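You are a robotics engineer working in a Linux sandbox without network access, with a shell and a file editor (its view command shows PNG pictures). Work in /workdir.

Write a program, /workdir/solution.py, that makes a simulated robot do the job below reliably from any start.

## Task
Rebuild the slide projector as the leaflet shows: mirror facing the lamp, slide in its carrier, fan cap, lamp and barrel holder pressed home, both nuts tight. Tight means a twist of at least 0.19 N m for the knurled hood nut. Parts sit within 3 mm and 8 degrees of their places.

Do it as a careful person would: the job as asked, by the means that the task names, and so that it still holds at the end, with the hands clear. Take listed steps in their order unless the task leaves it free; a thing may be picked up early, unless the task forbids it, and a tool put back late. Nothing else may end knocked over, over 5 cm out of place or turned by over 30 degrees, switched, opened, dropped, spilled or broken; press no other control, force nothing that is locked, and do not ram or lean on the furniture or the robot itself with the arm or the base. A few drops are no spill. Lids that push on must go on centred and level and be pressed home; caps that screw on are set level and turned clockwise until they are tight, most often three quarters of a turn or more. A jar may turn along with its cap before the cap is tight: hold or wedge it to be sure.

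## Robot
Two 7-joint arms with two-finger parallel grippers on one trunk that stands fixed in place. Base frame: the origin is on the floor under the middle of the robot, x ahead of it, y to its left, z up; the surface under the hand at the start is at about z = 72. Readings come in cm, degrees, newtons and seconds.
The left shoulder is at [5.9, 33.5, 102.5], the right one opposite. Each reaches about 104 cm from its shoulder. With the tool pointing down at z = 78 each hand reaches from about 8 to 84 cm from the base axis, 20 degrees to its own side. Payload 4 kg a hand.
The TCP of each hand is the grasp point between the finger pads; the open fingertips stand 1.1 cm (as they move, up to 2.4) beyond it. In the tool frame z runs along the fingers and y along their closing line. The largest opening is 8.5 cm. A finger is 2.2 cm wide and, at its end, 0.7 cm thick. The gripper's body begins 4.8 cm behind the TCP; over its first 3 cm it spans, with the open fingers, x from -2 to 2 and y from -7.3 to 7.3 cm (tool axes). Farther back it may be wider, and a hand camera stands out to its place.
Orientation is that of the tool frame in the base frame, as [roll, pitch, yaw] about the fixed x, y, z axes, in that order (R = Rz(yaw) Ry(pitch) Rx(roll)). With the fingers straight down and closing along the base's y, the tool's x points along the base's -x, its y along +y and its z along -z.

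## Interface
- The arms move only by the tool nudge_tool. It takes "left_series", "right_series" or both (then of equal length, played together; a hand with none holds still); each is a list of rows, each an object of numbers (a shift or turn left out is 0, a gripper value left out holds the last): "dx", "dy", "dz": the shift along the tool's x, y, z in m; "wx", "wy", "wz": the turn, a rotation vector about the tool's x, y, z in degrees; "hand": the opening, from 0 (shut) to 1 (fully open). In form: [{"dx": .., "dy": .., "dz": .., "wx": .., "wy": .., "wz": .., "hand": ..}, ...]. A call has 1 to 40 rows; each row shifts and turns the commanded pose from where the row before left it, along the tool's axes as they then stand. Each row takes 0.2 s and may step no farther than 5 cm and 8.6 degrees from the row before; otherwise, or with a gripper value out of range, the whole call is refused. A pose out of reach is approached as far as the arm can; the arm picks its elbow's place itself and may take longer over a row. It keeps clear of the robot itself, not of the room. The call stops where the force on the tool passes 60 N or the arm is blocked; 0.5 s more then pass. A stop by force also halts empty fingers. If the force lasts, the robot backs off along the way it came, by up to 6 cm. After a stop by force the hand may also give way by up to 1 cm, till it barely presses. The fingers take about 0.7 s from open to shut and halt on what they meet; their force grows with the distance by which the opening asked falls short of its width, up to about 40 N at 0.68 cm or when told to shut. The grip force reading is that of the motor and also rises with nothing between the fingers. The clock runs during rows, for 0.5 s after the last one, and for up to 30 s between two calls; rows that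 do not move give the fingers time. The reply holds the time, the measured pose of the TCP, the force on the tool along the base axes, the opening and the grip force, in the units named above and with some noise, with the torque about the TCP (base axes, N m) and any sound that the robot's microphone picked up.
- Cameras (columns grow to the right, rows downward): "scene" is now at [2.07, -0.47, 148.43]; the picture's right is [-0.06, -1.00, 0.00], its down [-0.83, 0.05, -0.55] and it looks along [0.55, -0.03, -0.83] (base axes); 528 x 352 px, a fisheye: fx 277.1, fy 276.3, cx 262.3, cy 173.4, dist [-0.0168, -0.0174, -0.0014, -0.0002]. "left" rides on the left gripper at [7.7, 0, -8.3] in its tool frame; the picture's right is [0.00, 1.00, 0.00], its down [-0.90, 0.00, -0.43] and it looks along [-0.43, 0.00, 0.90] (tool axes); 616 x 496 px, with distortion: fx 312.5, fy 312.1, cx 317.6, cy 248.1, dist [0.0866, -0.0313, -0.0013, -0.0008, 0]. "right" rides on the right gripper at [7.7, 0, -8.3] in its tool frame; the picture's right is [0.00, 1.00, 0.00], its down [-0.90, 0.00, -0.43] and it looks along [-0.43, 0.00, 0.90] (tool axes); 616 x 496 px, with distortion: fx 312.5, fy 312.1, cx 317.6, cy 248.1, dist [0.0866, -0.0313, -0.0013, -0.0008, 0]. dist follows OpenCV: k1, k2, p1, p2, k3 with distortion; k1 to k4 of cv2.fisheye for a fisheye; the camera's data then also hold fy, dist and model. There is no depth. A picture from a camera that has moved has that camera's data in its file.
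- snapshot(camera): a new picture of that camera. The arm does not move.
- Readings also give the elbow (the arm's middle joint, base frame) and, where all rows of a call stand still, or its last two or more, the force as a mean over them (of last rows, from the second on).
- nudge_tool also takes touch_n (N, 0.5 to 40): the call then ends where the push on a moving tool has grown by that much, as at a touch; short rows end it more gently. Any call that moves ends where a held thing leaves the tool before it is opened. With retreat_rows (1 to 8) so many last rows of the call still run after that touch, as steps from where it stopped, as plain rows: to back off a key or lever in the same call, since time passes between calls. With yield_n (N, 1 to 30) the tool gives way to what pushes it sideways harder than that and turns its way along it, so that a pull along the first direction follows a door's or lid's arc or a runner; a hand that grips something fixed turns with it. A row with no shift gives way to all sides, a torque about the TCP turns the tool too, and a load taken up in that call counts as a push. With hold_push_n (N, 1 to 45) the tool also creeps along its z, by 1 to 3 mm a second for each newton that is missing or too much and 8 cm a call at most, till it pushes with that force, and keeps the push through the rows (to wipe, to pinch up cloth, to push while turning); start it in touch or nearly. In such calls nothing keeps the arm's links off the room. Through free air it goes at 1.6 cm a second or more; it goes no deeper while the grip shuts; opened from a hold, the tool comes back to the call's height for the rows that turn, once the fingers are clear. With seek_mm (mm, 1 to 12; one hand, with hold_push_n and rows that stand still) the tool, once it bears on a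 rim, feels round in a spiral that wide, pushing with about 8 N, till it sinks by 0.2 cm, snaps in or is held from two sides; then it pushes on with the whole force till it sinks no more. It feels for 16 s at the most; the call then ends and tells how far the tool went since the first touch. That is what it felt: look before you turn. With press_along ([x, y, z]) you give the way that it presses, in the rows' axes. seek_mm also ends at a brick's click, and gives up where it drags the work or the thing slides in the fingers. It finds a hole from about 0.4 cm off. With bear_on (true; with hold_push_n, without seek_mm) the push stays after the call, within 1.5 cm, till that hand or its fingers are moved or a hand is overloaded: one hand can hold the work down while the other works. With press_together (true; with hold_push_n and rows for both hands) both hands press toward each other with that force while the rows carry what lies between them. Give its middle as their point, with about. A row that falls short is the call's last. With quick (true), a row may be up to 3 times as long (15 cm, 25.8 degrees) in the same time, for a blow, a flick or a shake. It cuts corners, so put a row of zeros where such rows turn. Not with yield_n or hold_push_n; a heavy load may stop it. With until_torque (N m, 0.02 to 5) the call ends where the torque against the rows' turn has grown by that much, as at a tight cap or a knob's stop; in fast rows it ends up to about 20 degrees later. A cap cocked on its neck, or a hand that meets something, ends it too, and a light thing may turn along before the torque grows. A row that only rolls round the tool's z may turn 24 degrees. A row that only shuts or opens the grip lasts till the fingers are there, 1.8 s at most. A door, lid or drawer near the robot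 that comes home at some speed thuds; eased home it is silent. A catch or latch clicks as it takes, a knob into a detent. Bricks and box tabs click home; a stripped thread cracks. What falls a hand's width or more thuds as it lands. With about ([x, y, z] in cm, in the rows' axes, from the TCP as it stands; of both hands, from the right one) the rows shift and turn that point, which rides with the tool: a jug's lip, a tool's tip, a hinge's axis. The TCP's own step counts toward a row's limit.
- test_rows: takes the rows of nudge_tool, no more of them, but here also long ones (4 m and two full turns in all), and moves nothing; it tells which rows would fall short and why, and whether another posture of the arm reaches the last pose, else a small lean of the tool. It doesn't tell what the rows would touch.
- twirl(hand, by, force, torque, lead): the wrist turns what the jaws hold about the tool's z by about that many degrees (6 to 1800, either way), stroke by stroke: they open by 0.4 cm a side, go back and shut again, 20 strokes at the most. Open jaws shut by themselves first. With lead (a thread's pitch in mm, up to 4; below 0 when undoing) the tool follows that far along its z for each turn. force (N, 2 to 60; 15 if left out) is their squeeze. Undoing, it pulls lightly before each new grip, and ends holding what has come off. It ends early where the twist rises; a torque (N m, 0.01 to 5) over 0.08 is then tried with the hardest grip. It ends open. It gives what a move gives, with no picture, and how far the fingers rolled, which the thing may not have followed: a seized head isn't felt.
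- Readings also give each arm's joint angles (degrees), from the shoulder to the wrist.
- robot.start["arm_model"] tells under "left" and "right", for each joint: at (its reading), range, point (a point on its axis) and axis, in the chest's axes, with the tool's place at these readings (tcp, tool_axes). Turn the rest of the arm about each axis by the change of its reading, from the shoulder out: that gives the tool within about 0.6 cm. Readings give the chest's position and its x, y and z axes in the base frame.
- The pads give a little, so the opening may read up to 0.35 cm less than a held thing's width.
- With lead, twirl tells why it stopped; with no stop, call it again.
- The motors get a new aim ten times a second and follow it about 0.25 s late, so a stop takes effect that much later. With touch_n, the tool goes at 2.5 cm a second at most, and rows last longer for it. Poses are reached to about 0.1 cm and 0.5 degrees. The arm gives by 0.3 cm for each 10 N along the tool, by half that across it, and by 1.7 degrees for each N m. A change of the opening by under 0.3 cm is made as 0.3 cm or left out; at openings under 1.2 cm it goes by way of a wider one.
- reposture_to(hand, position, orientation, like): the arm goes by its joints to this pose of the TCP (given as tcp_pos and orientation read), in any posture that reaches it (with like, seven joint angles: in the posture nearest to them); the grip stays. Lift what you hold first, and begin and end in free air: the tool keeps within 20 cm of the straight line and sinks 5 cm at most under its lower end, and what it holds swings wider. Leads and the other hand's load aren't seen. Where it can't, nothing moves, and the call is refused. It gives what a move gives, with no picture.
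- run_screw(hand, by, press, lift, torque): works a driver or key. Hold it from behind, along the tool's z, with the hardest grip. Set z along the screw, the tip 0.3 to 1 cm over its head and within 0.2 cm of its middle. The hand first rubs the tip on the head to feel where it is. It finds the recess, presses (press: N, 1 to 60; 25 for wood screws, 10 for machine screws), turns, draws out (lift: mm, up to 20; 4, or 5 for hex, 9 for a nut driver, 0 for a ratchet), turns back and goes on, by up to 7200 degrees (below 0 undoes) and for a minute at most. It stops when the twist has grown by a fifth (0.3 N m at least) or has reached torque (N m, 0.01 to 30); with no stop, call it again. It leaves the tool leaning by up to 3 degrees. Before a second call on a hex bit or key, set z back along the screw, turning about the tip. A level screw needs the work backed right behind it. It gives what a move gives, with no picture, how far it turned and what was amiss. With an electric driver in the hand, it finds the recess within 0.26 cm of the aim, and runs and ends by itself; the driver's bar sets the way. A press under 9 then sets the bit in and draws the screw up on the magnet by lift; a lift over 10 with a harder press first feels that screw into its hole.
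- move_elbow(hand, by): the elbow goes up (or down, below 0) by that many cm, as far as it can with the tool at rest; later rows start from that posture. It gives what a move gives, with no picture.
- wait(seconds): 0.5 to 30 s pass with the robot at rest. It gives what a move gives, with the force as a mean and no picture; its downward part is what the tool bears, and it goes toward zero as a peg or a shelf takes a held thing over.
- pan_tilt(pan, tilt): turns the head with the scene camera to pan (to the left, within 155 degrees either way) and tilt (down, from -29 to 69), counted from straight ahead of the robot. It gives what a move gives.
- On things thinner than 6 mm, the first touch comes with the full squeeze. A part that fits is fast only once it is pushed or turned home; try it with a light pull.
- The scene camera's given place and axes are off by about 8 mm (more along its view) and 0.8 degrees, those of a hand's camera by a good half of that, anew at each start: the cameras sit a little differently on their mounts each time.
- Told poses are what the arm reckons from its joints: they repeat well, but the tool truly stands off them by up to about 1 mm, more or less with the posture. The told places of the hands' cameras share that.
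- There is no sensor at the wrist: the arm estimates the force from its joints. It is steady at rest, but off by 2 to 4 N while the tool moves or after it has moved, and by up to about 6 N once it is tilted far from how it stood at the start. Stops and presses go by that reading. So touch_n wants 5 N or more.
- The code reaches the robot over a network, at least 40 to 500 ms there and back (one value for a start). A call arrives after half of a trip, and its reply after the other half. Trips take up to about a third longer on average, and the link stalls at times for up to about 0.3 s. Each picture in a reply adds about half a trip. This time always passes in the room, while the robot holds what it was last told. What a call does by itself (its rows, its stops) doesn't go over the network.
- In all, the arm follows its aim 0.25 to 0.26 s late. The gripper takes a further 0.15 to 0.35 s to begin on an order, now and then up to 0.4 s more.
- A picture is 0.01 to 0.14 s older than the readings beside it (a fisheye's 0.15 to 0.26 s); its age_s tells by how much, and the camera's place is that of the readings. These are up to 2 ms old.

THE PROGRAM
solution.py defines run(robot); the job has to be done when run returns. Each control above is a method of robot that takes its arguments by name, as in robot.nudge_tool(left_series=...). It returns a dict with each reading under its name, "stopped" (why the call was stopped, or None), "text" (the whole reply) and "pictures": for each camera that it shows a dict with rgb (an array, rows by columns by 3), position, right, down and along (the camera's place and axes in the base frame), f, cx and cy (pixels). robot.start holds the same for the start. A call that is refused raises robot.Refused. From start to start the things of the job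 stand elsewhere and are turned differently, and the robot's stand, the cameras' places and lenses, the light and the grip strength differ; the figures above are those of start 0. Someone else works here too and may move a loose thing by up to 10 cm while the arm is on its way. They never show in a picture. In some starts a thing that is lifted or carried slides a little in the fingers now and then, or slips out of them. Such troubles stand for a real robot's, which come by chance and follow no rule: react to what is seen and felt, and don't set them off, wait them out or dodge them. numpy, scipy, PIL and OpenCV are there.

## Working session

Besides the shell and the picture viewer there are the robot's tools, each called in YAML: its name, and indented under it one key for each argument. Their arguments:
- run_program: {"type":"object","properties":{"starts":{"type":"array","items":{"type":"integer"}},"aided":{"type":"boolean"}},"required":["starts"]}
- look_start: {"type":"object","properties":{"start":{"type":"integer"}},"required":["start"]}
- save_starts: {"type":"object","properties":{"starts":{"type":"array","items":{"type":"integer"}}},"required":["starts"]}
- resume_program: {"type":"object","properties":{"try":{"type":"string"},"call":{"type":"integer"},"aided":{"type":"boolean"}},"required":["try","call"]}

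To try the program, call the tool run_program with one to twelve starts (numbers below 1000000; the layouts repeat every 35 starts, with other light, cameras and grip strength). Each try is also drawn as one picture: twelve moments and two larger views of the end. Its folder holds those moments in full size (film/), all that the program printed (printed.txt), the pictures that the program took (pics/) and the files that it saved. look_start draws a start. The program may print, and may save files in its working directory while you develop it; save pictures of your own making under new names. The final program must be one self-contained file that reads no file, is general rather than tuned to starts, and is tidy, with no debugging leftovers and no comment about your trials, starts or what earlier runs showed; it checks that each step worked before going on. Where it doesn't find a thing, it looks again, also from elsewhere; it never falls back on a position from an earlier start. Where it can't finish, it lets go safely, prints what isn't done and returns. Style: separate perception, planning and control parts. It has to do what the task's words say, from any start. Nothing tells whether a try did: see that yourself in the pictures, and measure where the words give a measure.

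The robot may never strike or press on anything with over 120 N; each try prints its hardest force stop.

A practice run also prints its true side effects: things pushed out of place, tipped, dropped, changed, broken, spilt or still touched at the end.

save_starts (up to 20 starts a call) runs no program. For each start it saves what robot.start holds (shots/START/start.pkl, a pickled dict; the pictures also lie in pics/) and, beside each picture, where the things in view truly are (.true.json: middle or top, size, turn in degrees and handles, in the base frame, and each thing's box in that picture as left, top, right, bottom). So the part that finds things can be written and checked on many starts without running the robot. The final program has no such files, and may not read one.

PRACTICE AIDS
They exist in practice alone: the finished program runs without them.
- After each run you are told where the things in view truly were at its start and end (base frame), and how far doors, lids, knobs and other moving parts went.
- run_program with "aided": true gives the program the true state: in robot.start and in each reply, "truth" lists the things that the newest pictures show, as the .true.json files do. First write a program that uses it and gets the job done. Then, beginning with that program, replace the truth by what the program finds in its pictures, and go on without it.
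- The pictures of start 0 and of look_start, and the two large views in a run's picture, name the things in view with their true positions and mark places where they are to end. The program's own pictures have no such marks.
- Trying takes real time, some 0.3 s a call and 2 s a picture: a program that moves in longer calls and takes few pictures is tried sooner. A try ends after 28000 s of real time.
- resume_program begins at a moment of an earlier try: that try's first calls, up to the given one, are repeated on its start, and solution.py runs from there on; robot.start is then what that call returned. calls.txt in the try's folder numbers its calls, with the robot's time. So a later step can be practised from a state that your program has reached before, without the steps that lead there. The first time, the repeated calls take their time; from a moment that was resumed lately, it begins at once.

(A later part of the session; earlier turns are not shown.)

```bash
cd /workdir; for n in "fan wheel" "slide carrier" "fan cap" "projector lamp" "knurled" "projector parts" "post cap" ; do awk -v n="== $n" 'index($0,"==")==1{p=(index($0,n)==1)} p' dev/tab.txt | sed -e 's/\[[0-9.]*, [0-9.]*, [0-9.]*\] \(-\?[0-9]*\)\.0 / \1 /' ; done; awk -v n="== lock lever" 'index($0,"==")==1{p=(index($0,n)==1)} p' dev/tab.txt | head -4
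```

```text
== fan wheel 35
  0 [36.1, -10.6, 73.2]  -65 0 [72.0, 74.4] 
  1 [73.9, 12.1, 73.2]  -134 0 [72.0, 74.4] 
  2 [46.1, -42.3, 73.2]  136 0 [72.0, 74.4] 
  3 [41.3, -16.9, 73.2]  102 0 [72.0, 74.4] 
  4 [66.1, -31.0, 73.2]  24 0 [72.0, 74.4] 
  5 [60.3, -41.4, 73.2]  175 0 [72.0, 74.4] 
  6 [76.2, -18.4, 73.2]  -82 0 [72.0, 74.4] 
  7 [57.3, -31.1, 73.2]  -65 0 [72.0, 74.4] 
  8 [40.6, -6.3, 73.2]  -153 0 [72.0, 74.4] 
  9 [39.0, -28.3, 73.2]  140 0 [72.0, 74.4] 
  10 [86.9, -28.6, 73.2]  -68 0 [72.0, 74.4] 
  11 [67.0, -1.6, 73.2]  5 0 [72.0, 74.4] 
  12 [35.2, -15.1, 73.2]  -12 0 [72.0, 74.4] 
  13 [46.8, -29.7, 73.2]  180 0 [72.0, 74.4] 
  14 [66.6, -1.6, 73.2]  -39 0 [72.0, 74.4] 
  15 [70.9, -4.6, 73.2]  49 0 [72.0, 74.4] 
  16 [41.2, -20.2, 73.2]  -102 0 [72.0, 74.4] 
  17 [38.1, 5.0, 73.2]  175 0 [72.0, 74.4] 
  18 [65.8, -7.6, 73.2]  125 0 [72.0, 74.4] 
  19 [43.2, -3.5, 73.2]  -91 0 [72.0, 74.4] 
  20 [34.7, -3.8, 73.2]  3 0 [72.0, 74.4] 
  21 [71.7, 2.1, 73.2]  81 0 [72.0, 74.4] 
  22 [79.1, -16.9, 73.2]  -71 0 [72.0, 74.4] 
  23 [36.1, -23.1, 73.2]  -100 0 [72.0, 74.4] 
  24 [41.3, -27.5, 73.2]  -92 0 [72.0, 74.4] 
  25 [40.8, -19.7, 73.2]  -105 0 [72.0, 74.4] 
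  26 [42.3, -14.6, 73.2]  167 0 [72.0, 74.4] 
  27 [38.5, -33.6, 73.2]  -49 0 [72.0, 74.4] 
  28 [71.5, -6.8, 73.2]  20 0 [72.0, 74.4] 
  29 [72.0, -5.7, 73.2]  132 0 [72.0, 74.4] 
  30 [51.8, -32.2, 74.2]  -169 0 [73.0, 75.4] 
  31 [46.9, -5.4, 73.2]  23 0 [72.0, 74.4] 
  32 [75.0, -16.9, 73.2]  165 0 [72.0, 74.4] 
  33 [58.5, -18.2, 74.2]  149 0 [73.0, 75.4] 
  34 [68.3, -9.6, 73.2]  56 0 [72.0, 74.4] 
== slide carrier 35
  0 [68.8, -4.4, 74.3]  -172 0 [72.0, 76.6] 
  1 [48.4, -24.0, 74.3]  99 0 [72.0, 76.6] 
  2 [40.1, -36.2, 74.3]  -90 0 [72.0, 76.6] 
  3 [41.4, 4.3, 74.3]  158 0 [72.0, 76.6] 
  4 [59.6, -31.2, 74.3]  152 0 [72.0, 76.6] 
  5 [41.8, -29.0, 74.3]  72 0 [72.0, 76.6] 
  6 [53.9, -0.7, 74.3]  151 0 [72.0, 76.6] 
  7 [72.4, 12.9, 74.3]  127 0 [72.0, 76.6] 
  8 [39.9, -43.8, 74.3]  126 0 [72.0, 76.6] 
  9 [80.0, -38.3, 74.3]  98 0 [72.0, 76.6] 
  10 [47.0, 10.1, 74.3]  -77 0 [72.0, 76.6] 
  11 [68.1, -21.1, 74.3]  -92 0 [72.0, 76.6] 
  12 [68.6, -11.3, 74.3]  99 0 [72.0, 76.6] 
  13 [44.1, -1.8, 74.3]  -93 0 [72.0, 76.6] 
  14 [68.8, -48.5, 72.7]  22 90 [72.0, 73.4] 
  15 [64.4, -3.4, 74.3]  -15 0 [72.0, 76.6] 
  16 [69.9, -20.3, 74.3]  -106 0 [72.0, 76.6] 
  17 [80.4, -40.5, 74.3]  142 0 [72.0, 76.6] 
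  18 [54.8, -32.4, 75.3]  141 0 [73.0, 77.6] 
  19 [63.0, -46.5, 74.3]  29 0 [72.0, 76.6] 
  20 [65.2, 0.8, 74.3]  2 0 [72.0, 76.6] 
  21 [60.3, -32.1, 74.3]  -58 0 [72.0, 76.6] 
  22 [63.0, -35.8, 75.3]  133 0 [73.0, 77.6] 
  23 [33.8, -11.6, 74.3]  -8 0 [72.0, 76.6] 
  24 [36.0, -4.8, 74.3]  79 0 [72.0, 76.6] 
  25 [73.5, -41.9, 72.7]  -114 90 [72.0, 73.4] 
  26 [45.1, -3.8, 74.3]  -14 0 [72.0, 76.6] 
  27 [67.8, 9.4, 74.3]  48 0 [72.0, 76.6] 
  28 [42.9, -41.9, 74.3]  -172 0 [72.0, 76.6] 
  29 [75.0, -34.4, 74.3]  165 0 [72.0, 76.6] 
  30 [66.3, 1.3, 74.3]  52 0 [72.0, 76.6] 
  31 [71.9, -37.0, 74.3]  -131 0 [72.0, 76.6] 
  32 [48.6, -32.6, 74.3]  90 0 [72.0, 76.6] 
  33 [77.5, -38.6, 74.3]  109 0 [72.0, 76.6] 
  34 [80.8, -41.7, 74.3]  -165 0 [72.0, 76.6] 
== fan cap 35
  0 [45.2, -20.4, 72.6]  -110 0 [72.0, 73.2] 
  1 [43.1, 17.4, 72.6]  21 0 [72.0, 73.2] 
  2 [43.0, -26.6, 72.6]  106 0 [72.0, 73.2] 
  3 [69.0, 3.3, 72.6]  -88 0 [72.0, 73.2] 
  4 [78.8, -4.9, 72.6]  -159 0 [72.0, 73.2] 
  5 [54.5, -23.9, 73.6]  -111 0 [73.0, 74.2] 
  6 [50.9, -33.3, 72.6]  163 0 [72.0, 73.2] 
  7 [65.7, 1.0, 72.6]  103 0 [72.0, 73.2] 
  8 [36.3, -26.5, 72.6]  165 0 [72.0, 73.2] 
  9 [56.2, -36.1, 72.6]  108 180 [72.0, 73.2] 
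  10 [69.0, 15.3, 72.6]  180 0 [72.0, 73.2] 
  11 [61.6, -33.4, 73.6]  33 0 [73.0, 74.2] 
  12 [66.3, 8.9, 72.6]  -73 0 [72.0, 73.2] 
  13 [73.1, 13.2, 72.6]  159 0 [72.0, 73.2] 
  14 [42.1, -9.2, 72.6]  12 0 [72.0, 73.2] 
  15 [58.7, -42.2, 72.6]  15 0 [72.0, 73.2] 
  16 [63.7, -24.6, 72.6]  10 0 [72.0, 73.2] 
  17 [72.2, -12.5, 72.6]  168 0 [72.0, 73.2] 
  18 [69.9, -36.2, 72.6]  145 0 [72.0, 73.2] 
  19 [43.4, -9.9, 72.6]  88 0 [72.0, 73.2] 
  20 [36.6, -26.2, 72.6]  75 0 [72.0, 73.2] 
  21 [37.0, -10.0, 72.6]  130 0 [72.0, 73.2] 
  22 [45.2, -18.9, 72.6]  143 0 [72.0, 73.2] 
  23 [65.1, -31.6, 72.6]  98 0 [72.0, 73.2] 
  24 [44.8, 9.3, 72.6]  -63 0 [72.0, 73.2] 
  25 [41.4, -37.2, 72.6]  28 0 [72.0, 73.2] 
  26 [49.8, -7.8, 72.6]  176 0 [72.0, 73.2] 
  27 [41.2, 5.1, 72.6]  36 0 [72.0, 73.2] 
  28 [71.5, -19.6, 72.6]  28 0 [72.0, 73.2] 
  29 [41.0, 1.7, 72.6]  -133 0 [72.0, 73.2] 
  30 [40.0, -26.6, 72.6]  -73 0 [72.0, 73.2] 
  31 [47.3, -15.9, 72.6]  -57 0 [72.0, 73.2] 
  32 [48.6, 9.9, 72.6]  -38 0 [72.0, 73.2] 
  33 [61.1, -25.0, 73.6]  142 0 [73.0, 74.2] 
  34 [44.8, -10.7, 72.6]  2 0 [72.0, 73.2] 
== projector lamp 35
  0 [43.0, -25.0, 73.2]  151 91 [71.9, 74.4] 
  1 [81.1, -27.3, 73.2]  95 91 [71.9, 74.4] 
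  2 [69.9, -14.9, 73.2]  -171 91 [71.9, 74.4] 
  3 [66.1, -21.9, 74.2]  -108 91 [72.7, 75.6] 
  4 [69.5, -4.5, 73.2]  85 91 [71.9, 74.4] 
  5 [47.0, -41.1, 73.2]  73 91 [71.9, 74.4] 
  6 [54.8, -40.0, 73.2]  150 91 [71.9, 74.4] 
  7 [71.4, -6.7, 73.2]  86 91 [71.9, 74.4] 
  8 [68.9, -5.3, 73.2]  -168 91 [71.9, 74.4] 
  9 [78.9, -4.8, 73.2]  40 91 [71.9, 74.4] 
  10 [76.3, -10.1, 73.2]  -93 91 [71.9, 74.4] 
  11 [66.4, -48.8, 73.2]  116 91 [71.5, 74.9] 
  12 [44.5, -34.4, 73.2]  -92 91 [71.9, 74.4] 
  13 [77.4, 2.9, 73.2]  -145 91 [71.9, 74.4] 
  14 [40.8, -26.9, 73.2]  -131 91 [71.9, 74.4] 
  15 [65.0, -42.7, 73.2]  29 91 [71.9, 74.4] 
  16 [77.8, -47.7, 73.2]  -146 91 [71.9, 74.4] 
  17 [65.5, -39.8, 73.2]  9 91 [71.9, 74.4] 
  18 [63.2, -37.6, 73.2]  140 91 [71.9, 74.4] 
  19 [56.5, -32.8, 74.2]  -68 91 [72.9, 75.5] 
  20 [52.1, -38.3, 73.8]  -55 72 [71.6, 76.0] 
  21 [53.3, -9.4, 73.2]  86 91 [71.7, 74.6] 
  22 [77.8, -22.4, 73.2]  107 91 [71.7, 74.6] 
  23 [74.6, -30.1, 73.2]  -106 91 [71.5, 74.9] 
  24 [43.2, -19.6, 73.2]  37 91 [71.9, 74.4] 
  25 [56.6, -31.6, 74.2]  -129 91 [72.9, 75.4] 
  26 [74.7, -6.8, 73.2]  -22 91 [71.9, 74.4] 
  27 [85.2, -30.7, 73.2]  -89 91 [71.9, 74.4] 
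  28 [48.3, -18.3, 73.2]  -88 91 [71.9, 74.4] 
  29 [43.3, -20.9, 73.2]  2 91 [71.9, 74.4] 
  30 [63.0, -32.0, 74.2]  164 91 [72.7, 75.6] 
  31 [50.8, -34.7, 73.2]  -67 91 [71.9, 74.4] 
  32 [76.3, -10.7, 73.2]  -174 91 [71.9, 74.4] 
  33 [71.3, -35.6, 73.2]  153 91 [71.9, 74.4] 
  34 [65.7, -51.7, 73.2]  -11 91 [71.9, 74.4] 
== knurled hood nut 66
  0 [65.5, -30.9, 73.7]  98 0 [73.0, 74.5] 
  0 [59.4, -25.4, 73.7]  -86 0 [73.0, 74.5] 
  1 [79.6, -32.4, 72.7]  -105 0 [72.0, 73.5] 
  1 [34.2, -8.7, 72.7]  -31 0 [72.0, 73.5] 
  2 [77.5, -18.8, 72.7]  -16 0 [72.0, 73.5] 
  2 [59.6, -33.2, 73.7]  -152 0 [73.0, 74.5] 
  3 [82.2, -28.0, 72.7]  -95 0 [72.0, 73.5] 
  3 [76.1, -6.4, 72.7]  164 0 [72.0, 73.5] 
  4 [56.1, -25.1, 73.7]  97 0 [73.0, 74.5] 
  4 [58.0, -12.6, 73.7]  -86 0 [73.0, 74.5] 
  5 [66.6, -1.1, 72.7]  111 0 [72.0, 73.5] 
  5 [43.5, -21.4, 72.7]  -24 0 [72.0, 73.5] 
  6 [72.3, -41.6, 73.7]  -69 0 [73.0, 74.5] 
  7 [66.2, -17.1, 73.7]  -61 0 [73.0, 74.5] 
  8 [53.7, -23.9, 73.7]  -124 0 [73.0, 74.5] 
  8 [73.5, -14.6, 72.7]  -66 0 [72.0, 73.5] 
  9 [48.3, -7.2, 72.7]  -167 0 [72.0, 73.5] 
  9 [72.2, -2.7, 72.7]  -125 0 [72.0, 73.5] 
  10 [42.1, 0.4, 72.7]  -118 0 [72.0, 73.5] 
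  10 [56.2, -23.7, 73.7]  -15 0 [73.0, 74.5] 
  11 [36.9, -13.3, 72.7]  56 0 [72.0, 73.5] 
  11 [43.2, -9.0, 72.7]  -32 0 [72.0, 73.5] 
  12 [61.6, -21.6, 73.7]  118 0 [73.0, 74.5] 
  12 [72.5, -37.3, 72.7]  14 0 [72.0, 73.5] 
  13 [47.6, -12.7, 72.7]  55 0 [72.0, 73.5] 
  14 [63.3, -30.4, 73.7]  -132 0 [73.0, 74.5] 
  14 [52.0, -29.8, 73.7]  69 0 [73.0, 74.5] 
  15 [41.7, 1.6, 72.7]  169 0 [72.0, 73.5] 
  15 [37.3, -35.6, 72.7]  2 0 [72.0, 73.5] 
  16 [68.1, -15.6, 72.7]  12 0 [72.0, 73.5] 
  16 [42.9, -34.5, 72.7]  161 0 [72.0, 73.5] 
  17 [72.5, -18.6, 72.7]  -166 0 [72.0, 73.5] 
  17 [64.3, -25.7, 73.7]  -165 0 [73.0, 74.5] 
  18 [33.1, -21.7, 72.7]  145 0 [72.0, 73.5] 
  18 [65.1, -28.6, 73.7]  32 0 [73.0, 74.5] 
  19 [48.4, -24.9, 72.7]  -112 0 [72.0, 73.5] 
  19 [42.5, -32.0, 72.7]  82 0 [72.0, 73.5] 
  20 [67.9, -8.7, 72.7]  160 0 [72.0, 73.5] 
  20 [40.9, -9.3, 72.7]  -84 0 [72.0, 73.5] 
  21 [79.8, -26.2, 72.7]  -44 0 [72.0, 73.5] 
  21 [67.0, 8.3, 72.7]  141 0 [72.0, 73.5] 
  22 [48.3, -14.5, 72.7]  -143 0 [72.0, 73.5] 
  22 [41.6, -34.6, 72.7]  -108 0 [72.0, 73.5] 
  23 [64.4, -1.2, 72.7]  -134 0 [72.0, 73.5] 
  23 [75.6, -5.3, 72.7]  78 0 [72.0, 73.5] 
  24 [73.1, -9.7, 72.7]  60 0 [72.0, 73.5] 
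  24 [57.5, -40.5, 72.7]  167 0 [72.0, 73.5] 
  25 [35.2, -26.5, 72.7]  -164 0 [72.0, 73.5] 
  25 [70.6, -16.3, 72.7]  -175 0 [72.0, 73.5] 
  26 [79.5, -24.5, 73.7]  -5 0 [73.0, 74.5] 
  27 [71.5, -8.0, 72.7]  76 0 [72.0, 73.5] 
  27 [88.1, -26.6, 72.7]  -52 0 [72.0, 73.5] 
  28 [50.5, -30.7, 72.7]  -15 0 [72.0, 73.5] 
  28 [44.6, -29.6, 72.7]  -100 0 [72.0, 73.5] 
  29 [69.4, -21.8, 72.7]  60 0 [72.0, 73.5] 
  29 [39.6, -16.2, 72.7]  -94 0 [72.0, 73.5] 
  30 [82.1, -32.9, 72.7]  5 0 [72.0, 73.5] 
  30 [60.8, -40.8, 72.7]  14 0 [72.0, 73.5] 
  31 [58.1, -34.3, 72.7]  104 0 [72.0, 73.5] 
  31 [86.6, -29.1, 72.7]  143 0 [72.0, 73.5] 
  32 [65.0, -32.4, 73.7]  -32 0 [73.0, 74.5] 
  32 [51.8, -41.7, 72.7]  -174 0 [72.0, 73.5] 
  33 [45.4, -31.6, 72.7]  48 0 [72.0, 73.5] 
  33 [72.7, -9.7, 72.7]  7 0 [72.0, 73.5] 
  34 [68.0, -16.7, 72.7]  -57 0 [72.0, 73.5] 
  34 [37.7, -28.8, 72.7]  116 0 [72.0, 73.5] 
== projector parts board 7
  6 [71.7, -34.1, 73.4]  -89 0 [72.0, 74.7] 
  9 [66.0, -24.2, 73.4]  -90 0 [72.0, 74.7] 
  12 [61.0, -24.2, 73.4]  -90 0 [72.0, 74.7] 
  14 [58.7, -35.6, 73.4]  -93 0 [72.0, 74.7] 
  18 [62.6, -24.5, 73.4]  -90 0 [72.0, 74.7] 
  25 [61.0, -29.2, 73.4]  -90 0 [72.0, 74.7] 
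  33 [68.6, -23.8, 73.4]  -89 0 [72.0, 74.7] 
== post cap 4
  5 [54.5, 41.5, 73.6]  -90 0 [73.0, 74.2] 
  7 [54.5, 51.5, 73.6]  -90 0 [73.0, 74.2] 
  15 [54.5, 41.5, 73.6]  -90 0 [73.0, 74.2] 
  32 [59.5, 41.5, 73.6]  -90 0 [73.0, 74.2] 
== lock lever 18
  2 [54.0, 37.3, 74.1] [3.5, 1.8, 2.3] -90.0 0 [73.0, 75.3] 
  4 [54.0, 52.3, 74.1] [3.5, 1.8, 2.3] -90.0 0 [73.0, 75.3] 
  7 [49.0, 52.3, 74.1] [3.5, 1.8, 2.3] -90.0 0 [73.0, 75.3] 
```

```bash
cd /workdir; python3 -c "
import cv2,pickle,numpy as np
ims=[]
for s in range(0,12):
    st=pickle.load(open(f'shots/{s}/start.pkl','rb'))
    ims.append(st['pictures']['scene']['rgb'])
rows=[np.hstack(ims[i:i+3]) for i in range(0,12,3)]
cv2.imwrite('dev/m.png',np.vstack(rows)[...,::-1])
st=pickle.load(open(f'shots/0/start.pkl','rb'))
cv2.imwrite('dev/r.png',cv2.resize(st['pictures']['right']['rgb'][...,::-1],None,fx=2.5,fy=2.5,interpolation=cv2.INTER_CUBIC))
"
```

```text
(no output)
```

View /workdir/dev/m.png

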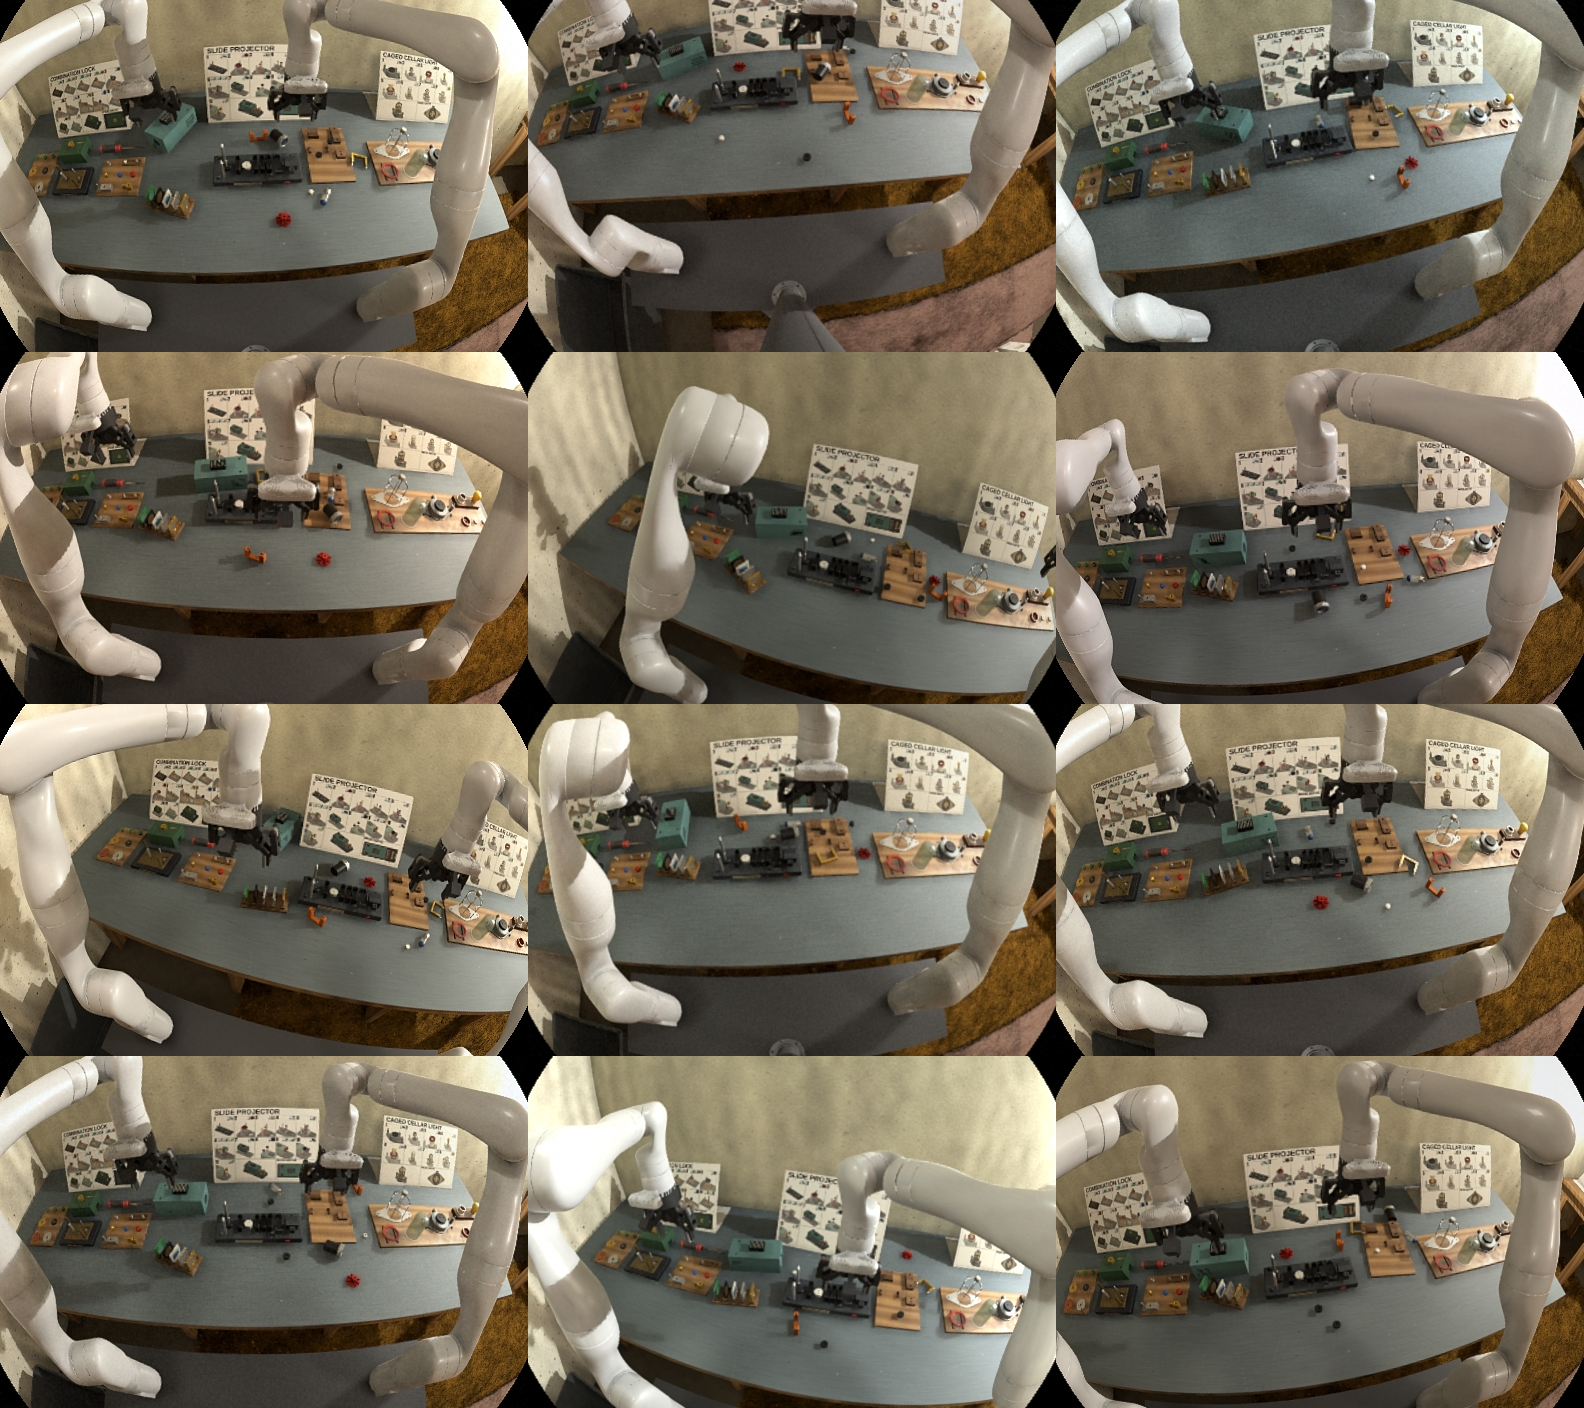

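View /workdir/dev/r.png

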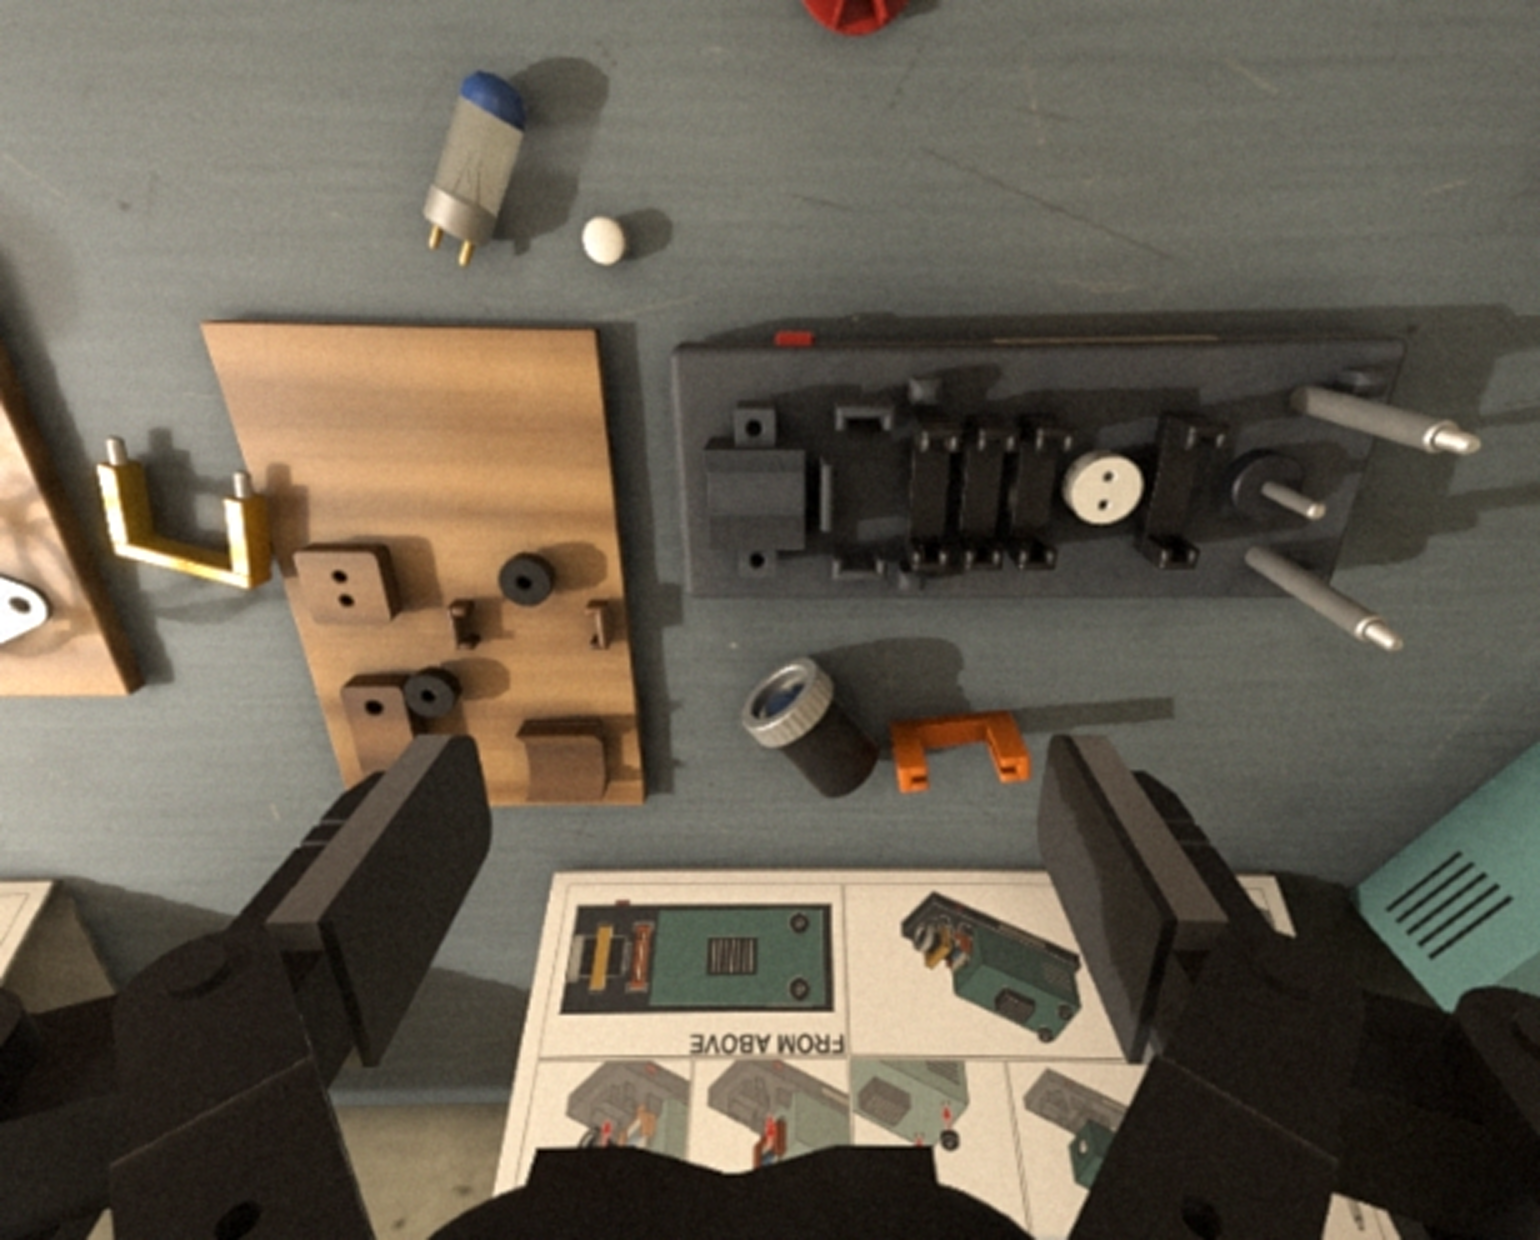

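```bash
cd /workdir; cat > dev/lib0.py <<'E'
import numpy as np, cv2, pickle, os, sys, time
from scipy.spatial.transform import Rotation as Rot
def rpy(o): return Rot.from_euler('xyz',o,degrees=True).as_matrix()
def rv(v): return Rot.from_rotvec(v,degrees=True).as_matrix()
def Rz(a): return rv([0,0,a])
def Ry(a): return rv([0,a,0])
def Rx(a): return rv([a,0,0])
DOWN=np.diag([-1.,1,-1])
CAM_P=np.array([7.7,0,-8.3]); CAM_R=np.array([[0,1,0],[-.9029,0,-.4298],[-.4298,0,.9029]]).T
class Bot:
    def __init__(s,robot):
        s.r=robot; s.last=robot.start; s.n=0; s.log=[]
    def pose(s,h): return np.array(s.last[h+'_tcp_pos'],float), rpy(s.last[h+'_orientation'])
    def call(s,name,**k):
        s.last=getattr(s.r,name)(**k); return s.last
    def rows(s,p0,R0,p1,R1,step=4.5,ang=8.0):
        w=Rot.from_matrix(R0.T@R1).as_rotvec(degrees=True)
        n=max(1,int(np.ceil(max(np.linalg.norm(p1-p0)/step,np.linalg.norm(w)/ang))))
        out=[];R=R0
        for i in range(n):
            d=R.T@(p1-p0)/n/100
            out.append(dict(dx=d[0],dy=d[1],dz=d[2],wx=w[0]/n,wy=w[1]/n,wz=w[2]/n)); R=R@rv(w/n)
        return [{k:float(v) for k,v in r.items()} for r in out]
    def go(s,h,p,R=None,hand=None,step=4.5,ang=8.0,still=0,**k):
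        p0,R0=s.pose(h); R=R0 if R is None else R
        rows=s.rows(p0,R0,np.array(p,float),R,step,ang)+[{} for _ in range(still)]
        if hand is not None: rows[0]['hand']=hand
        for i in range(0,len(rows),40):
            o=s.call('nudge_tool',**{h+'_series':rows[i:i+40]},**k)
        p1,R1=s.pose(h)
        print('go',h,np.round(p,2),'err',np.round(p1-p,2),np.round(Rot.from_matrix(R1@R.T).as_rotvec(degrees=True),2),'F',o[h+'_contact_force'],'gap',o[h+'_finger_gap'],o['stopped'],'t',o['t'],'q',o[h+'_joint angles'],list(o.get('pictures',{})))
        return o
    def grip(s,h,a):
        o=s.call('nudge_tool',**{h+'_series':[{'hand':a}]}); print('grip',a,o[h+'_finger_gap'],o[h+'_grip_force']); return o
    def snap(s,c,name):
        o=s.r.snapshot(camera=c); d=dict(o['pictures'][c]); d['reading']={k:v for k,v in o.items() if k not in('pictures',)}
        d['last']={k:v for k,v in s.last.items() if k not in('pictures','arm_model')}
        pickle.dump(d,open(name+'.pkl','wb')); return d
def look_pose(target,dist,az,el):
    "tool pose whose camera looks at target from azimuth az (view heading), el = down-angle"
    a,e=np.radians([az,el]); along=np.array([np.cos(a)*np.cos(e),np.sin(a)*np.cos(e),-np.sin(e)])
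    right=np.array([-np.sin(a),np.cos(a),0]); down=np.cross(along,right)
    Rc=np.array([right,down,along]).T; R=Rc@CAM_R.T
    return np.array(target)-along*dist-R@CAM_P,R
E
cat > dev/cam.py <<'E'
import numpy as np, cv2
def KD(c): return np.array([[c['f'],0,c['cx']],[0,c['fy'],c['cy']],[0,0,1.]]),np.array(c['dist'],float)
def Rc(c): return np.array([c['right'],c['down'],c['along']],float).T
def ray(c,uv):
    K,D=KD(c); uv=np.array(uv,float).reshape(-1,1,2)
    n=(cv2.fisheye.undistortPoints(uv,K,D) if c['model']=='fisheye' else cv2.undistortPoints(uv,K,D)).reshape(-1,2)
    d=np.c_[n,np.ones(len(n))]@Rc(c).T; return d/np.linalg.norm(d,axis=1,keepdims=True)
def onz(c,uv,z):
    d=ray(c,uv); p=np.array(c['position']); return p+d*((z-p[2])/d[:,2:3])
def proj(c,P):
    K,D=KD(c); X=(np.array(P,float).reshape(-1,3)-c['position'])@Rc(c)
    if c['model']=='fisheye': return cv2.fisheye.projectPoints(X.reshape(-1,1,3),np.zeros(3),np.zeros(3),K,D)[0].reshape(-1,2)
    return cv2.projectPoints(X,np.zeros(3),np.zeros(3),K,D)[0].reshape(-1,2)
def tri(obs):
    A=np.zeros((3,3));b=np.zeros(3)
    for c,uv in obs:
        d=ray(c,uv)[0];M=np.eye(3)-np.outer(d,d);A+=M;b+=M@np.array(c['position'])
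    return np.linalg.solve(A,b)
E
cd dev; python3 -c "
from cam import *; import pickle
s=pickle.load(open('../shots/0/start.pkl','rb'))['pictures']
print(onz(s['right'],[[222,349],[510,350]],72))
print(onz(s['scene'],[[207,122],[290,122]],72))
for uv in [(203,46),(289,43)]:
    d=ray(s['scene'],uv)[0]; p=s['scene']['position']
    for x in (80,83,86,89): print(uv,p+d*(x-p[0])/d[0])
"
```

```text
[[ 78.75246094 -27.42689905  72.        ]
 [ 78.68597721  14.87921792  72.        ]]
[[ 78.15924109  16.48952782  72.        ]
 [ 75.90421333 -15.64113432  72.        ]]
(203, 46) [ 80.          13.41620629 105.03935999]
(203, 46) [ 83.          13.95077088 103.36899017]
(203, 46) [ 86.          14.48533548 101.69862035]
(203, 46) [ 89.          15.01990007 100.02825053]
(289, 43) [ 80.         -13.63921985 104.63183781]
(289, 43) [ 83.         -14.14618327 102.94577998]
(289, 43) [ 86.         -14.6531467  101.25972215]
(289, 43) [ 89.         -15.16011012  99.57366432]
```

```bash
cd /workdir; cat > dev/e1.py <<'E'
def run(robot):
    print(os.getcwd(), os.listdir('.'), sys.version, os.path.exists('/workdir/dev'), [m for m in dir(robot) if not m.startswith('_')])
    b=Bot(robot)
    b.go('left',[45,40,104])
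    i=0
    for z,x in ((104,88),(95,85),(86,82)):
        for y in ((-18,-6,6) if i%2==0 else (6,-6,-18)):
            p,R=look_pose([x,y,z],21,0,15)
            o=b.go('right',p,R)
            b.snap('right',f'leaf_{z}_{y}')
        i+=1
    print(o['text'])
E
cat dev/lib0.py dev/e1.py > solution.py
```

```text
(no output)
```

run_program:
  starts: [0]
  aided: true

```text
start 0: the program ran to its end; ended at 18 s after 19 calls; force stops 0; side effects: none; picture: runs/004_start0/film.png
truly, at the start (base frame, cm): lamp mirror middle [43.8, 28.8, 75.7], turned -107.0 degrees; brass-framed lens middle [41.1, 19.9, 75.7], turned -107.0 degrees; green heat filter middle [44.7, 31.7, 75.7], turned -107.0 degrees; steel-framed lens middle [42.0, 22.8, 75.7], turned -107.0 degrees; fan wheel middle [36.1, -10.6, 73.2], turned -65.0 degrees; slide carrier middle [68.8, -4.4, 74.3], turned -172.0 degrees; colour slide middle [42.9, 25.8, 75.7], turned -107.0 degrees; lens barrel middle [67.8, -11.8, 74.2], turned -144.0 degrees; lamp hood middle [75.1, 28.9, 76.9], turned 149.0 degrees; fan cap middle [45.2, -20.4, 72.6], turned -110.0 degrees; projector lamp middle [43.0, -25.0, 73.2], turned 151.0 degrees; barrel holder middle [56.6, -40.2, 73.3], turned -90.0 degrees; knurled hood nut middle [65.5, -30.9, 73.7], turned 98.0 degrees; knurled hood nut middle [59.4, -25.4, 73.7], turned -86.0 degrees; projector base middle [54.3, -3.3, 77.9], turned -90.0 degrees; lens rack middle [42.9, 25.8, 73.3], turned -107.0 degrees
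truly, at the end (base frame, cm): lamp mirror middle [43.8, 28.8, 75.7], turned -107.0 degrees; brass-framed lens middle [41.1, 19.9, 75.7], turned -107.0 degrees; green heat filter middle [44.7, 31.7, 75.7], turned -107.0 degrees; steel-framed lens middle [42.0, 22.8, 75.7], turned -107.0 degrees; fan wheel middle [36.1, -10.6, 73.2], turned -65.0 degrees; slide carrier middle [68.8, -4.4, 74.3], turned -172.0 degrees; colour slide middle [42.9, 25.8, 75.7], turned -107.0 degrees; lens barrel middle [67.8, -11.8, 74.2], turned -144.0 degrees; lamp hood middle [75.1, 28.9, 76.9], turned 149.0 degrees; projector lamp middle [43.0, -25.0, 73.2], turned 151.0 degrees; projector leaflet middle [88.4, -6.0, 85.3], turned -90.0 degrees; projector base middle [54.3, -3.3, 77.9], turned -90.0 degrees; lock lever middle [49.0, 42.3, 74.1], turned -90.0 degrees; post cap middle [54.5, 41.5, 73.6], turned -90.0 degrees; lever cap middle [54.5, 47.0, 73.6], turned -90.0 degrees; lock bolt middle [49.0, 52.4, 74.8], turned -90.0 degrees
 'printed.txt', 'pics'] 3.13.15 (main, Aug  5 2026, 12:25:43) [GCC 15.3.0] True ['Refused', 'start']
go left [ 45  40 104] err [ 0.08 -0.09 -0.11] [0. 0. 0.] F [-2.7, 1.5, -0.2] gap 8.51 None t 2.5 q [-46.2, 19.2, -49.1, 91.7, 14.9, 75.9, 175.0] []
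go right [ 79.03 -18.   109.91] err [-0.03  0.12  0.04] [ 0.    0.44 -0.  ] F [1.2, -1.1, 2.2] gap 8.51 None t 4.5 q [6.3, 32.3, -18.3, 74.1, 44.4, 33.7, 133.7] []
go right [ 79.03  -6.   109.91] err [ 0.06 -0.15 -0.09] [-0.13 -0.16 -0.25] F [1.8, 0.7, 0.9] gap 8.51 None t 5.9 q [21.5, 38.3, -14.3, 63.4, 49.0, 42.7, 124.2] []
go right [ 79.03   6.   109.91] err [-0.05  0.    0.1 ] [ 0.   -0.06  0.2 ] F [3.2, -0.9, 1.3] gap 8.51 None t 7.2 q [33.5, 49.2, -13.9, 41.8, 49.0, 55.8, 125.1] []
go right [ 76.03   6.   100.91] err [-0.02  0.06 -0.05] [ 0.19 -0.26  0.03] F [0.5, 0.4, 1.4] gap 8.51 None t 8.8 q [36.6, 47.6, -7.3, 61.6, 56.1, 42.6, 106.9] []
go right [ 76.03  -6.   100.91] err [0.01 0.04 0.  ] [0.19 0.04 0.13] F [1.9, 0.0, -0.1] gap 8.51 None t 10.2 q [26.8, 38.3, -5.4, 79.5, 59.4, 29.7, 105.4] []
go right [ 76.03 -18.   100.91] err [0.04 0.09 0.06] [-0.39  0.14 -0.06] F [2.3, 0.8, 1.8] gap 8.51 None t 12.3 q [14.9, 32.6, -4.9, 90.0, 61.5, 18.7, 109.5] []
go right [ 73.03 -18.    91.91] err [ 0.02 -0.06 -0.06] [0.13 0.14 0.05] F [3.6, 0.7, 2.2] gap 8.51 None t 14.9 q [48.3, 44.6, 46.8, 103.2, 60.9, -13.9, 89.2] []
go right [73.03 -6.   91.91] err [-0.1   0.03  0.07] [ 0.13 -0.36 -0.05] F [1.6, -1.7, 0.9] gap 8.51 None t 16.5 q [48.1, 44.1, 26.7, 92.2, 63.7, 9.1, 84.2] []
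go right [73.03  6.   91.91] err [ 0.05 -0.04 -0.13] [ 0.13  0.24 -0.05] F [2.3, 0.0, 0.8] gap 8.51 None t 18.0 q [47.3, 50.3, 11.0, 73.8, 54.5, 28.5, 94.0] []
t: 18.0
left_tcp_pos: [45.06, 39.92, 103.9]
left_orientation: [180.0, 0.0, 180.0]
left_contact_force: [-3.2, 2.5, -0.6]
left_ft_torque: [-0.53, -0.71, -0.01]
left_finger_gap: 8.51
left_grip_force: 0.2
left_joint angles: [-46.2, 19.2, -49.1, 91.8, 14.8, 75.8, 175.1]
left_elbow: [14.7, 43.2, 142.39]
right_tcp_pos: [73.08, 5.96, 91.78]
right_orientation: [179.8, 49.3, 179.8]
right_contact_force: [2.3, 0.0, 0.8]
right_ft_torque: [0.19, 0.43, -0.2]
right_finger_gap: 8.51
right_grip_force: 0.2
right_joint angles: [47.3, 50.3, 11.0, 73.8, 54.5, 28.5, 94.0]
right_elbow: [28.39, -9.48, 129.29]
right joints allow a turn about the tool's z of: [350.0, -90.0]
chest position: [0.01, 0.01, 102.48]
chest axes: [[1.0, 0.0001, 0.0], [-0.0001, 1.0, 0.0], [0.0, 0.0, 1.0]]
head pan, tilt: [-3.5, 56.4]
```

```bash
cd /workdir; ls runs/004_start0 runs/004_start0/pics; head -c 600 runs/004_start0/printed.txt; cat runs/004_start0/calls.txt | cut -c1-200 | head; python3 -c "
import cv2,pickle,numpy as np
rows=[]
for z in (104,95,86):
    rows.append(np.hstack([pickle.load(open(f'runs/004_start0/leaf_{z}_{y}.pkl','rb'))['rgb'][::-1,::-1,::-1] for y in (6,-6,-18)]))
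cv2.imwrite('dev/m.png',np.vstack(rows))
"
```

```text
runs/004_start0:
calls.txt
film
film.png
leaf_104_-18.pkl
leaf_104_-6.pkl
leaf_104_6.pkl
leaf_86_-18.pkl
leaf_86_-6.pkl
leaf_86_6.pkl
leaf_95_-18.pkl
leaf_95_-6.pkl
leaf_95_6.pkl
pics
printed.txt
solution.py

runs/004_start0/pics:
000_left.json
000_left.png
000_right.json
000_right.png
000_scene.json
000_scene.png
003_right.json
003_right.png
006_right.json
006_right.png
008_right.json
008_right.png
010_right.json
010_right.png
012_right.json
012_right.png
015_right.json
015_right.png
017_right.json
017_right.png
019_right.json
019_right.png
022_right.json
022_right.png
/workdir/runs/004_start0 ['.link', 'solution.py', 'printed.txt', 'pics'] 3.13.15 (main, Aug  5 2026, 12:25:43) [GCC 15.3.0] True ['Refused', 'start']
go left [ 45  40 104] err [ 0.08 -0.09 -0.11] [0. 0. 0.] F [-2.7, 1.5, -0.2] gap 8.51 None t 2.5 q [-46.2, 19.2, -49.1, 91.7, 14.9, 75.9, 175.0] []
go right [ 79.03 -18.   109.91] err [-0.03  0.12  0.04] [ 0.    0.44 -0.  ] F [1.2, -1.1, 2.2] gap 8.51 None t 4.5 q [6.3, 32.3, -18.3, 74.1, 44.4, 33.7, 133.7] []
go right [ 79.03  -6.   109.91] err [ 0.06 -0.15 -0.09] [-0.13 -0.16 -0.25] F [1.8, 0.7, 0.9] gap 8.51 None t 5.9 q [21.5, 38.3, -14.3, 631 2.5 s nudge_tool
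2 4.5 s nudge_tool
3 4.6 s snapshot
4 5.9 s nudge_tool
5 6.0 s snapshot
6 7.2 s nudge_tool
7 7.3 s snapshot
8 8.8 s nudge_tool
9 8.9 s snapshot
10 10.2 s nudge_tool
```

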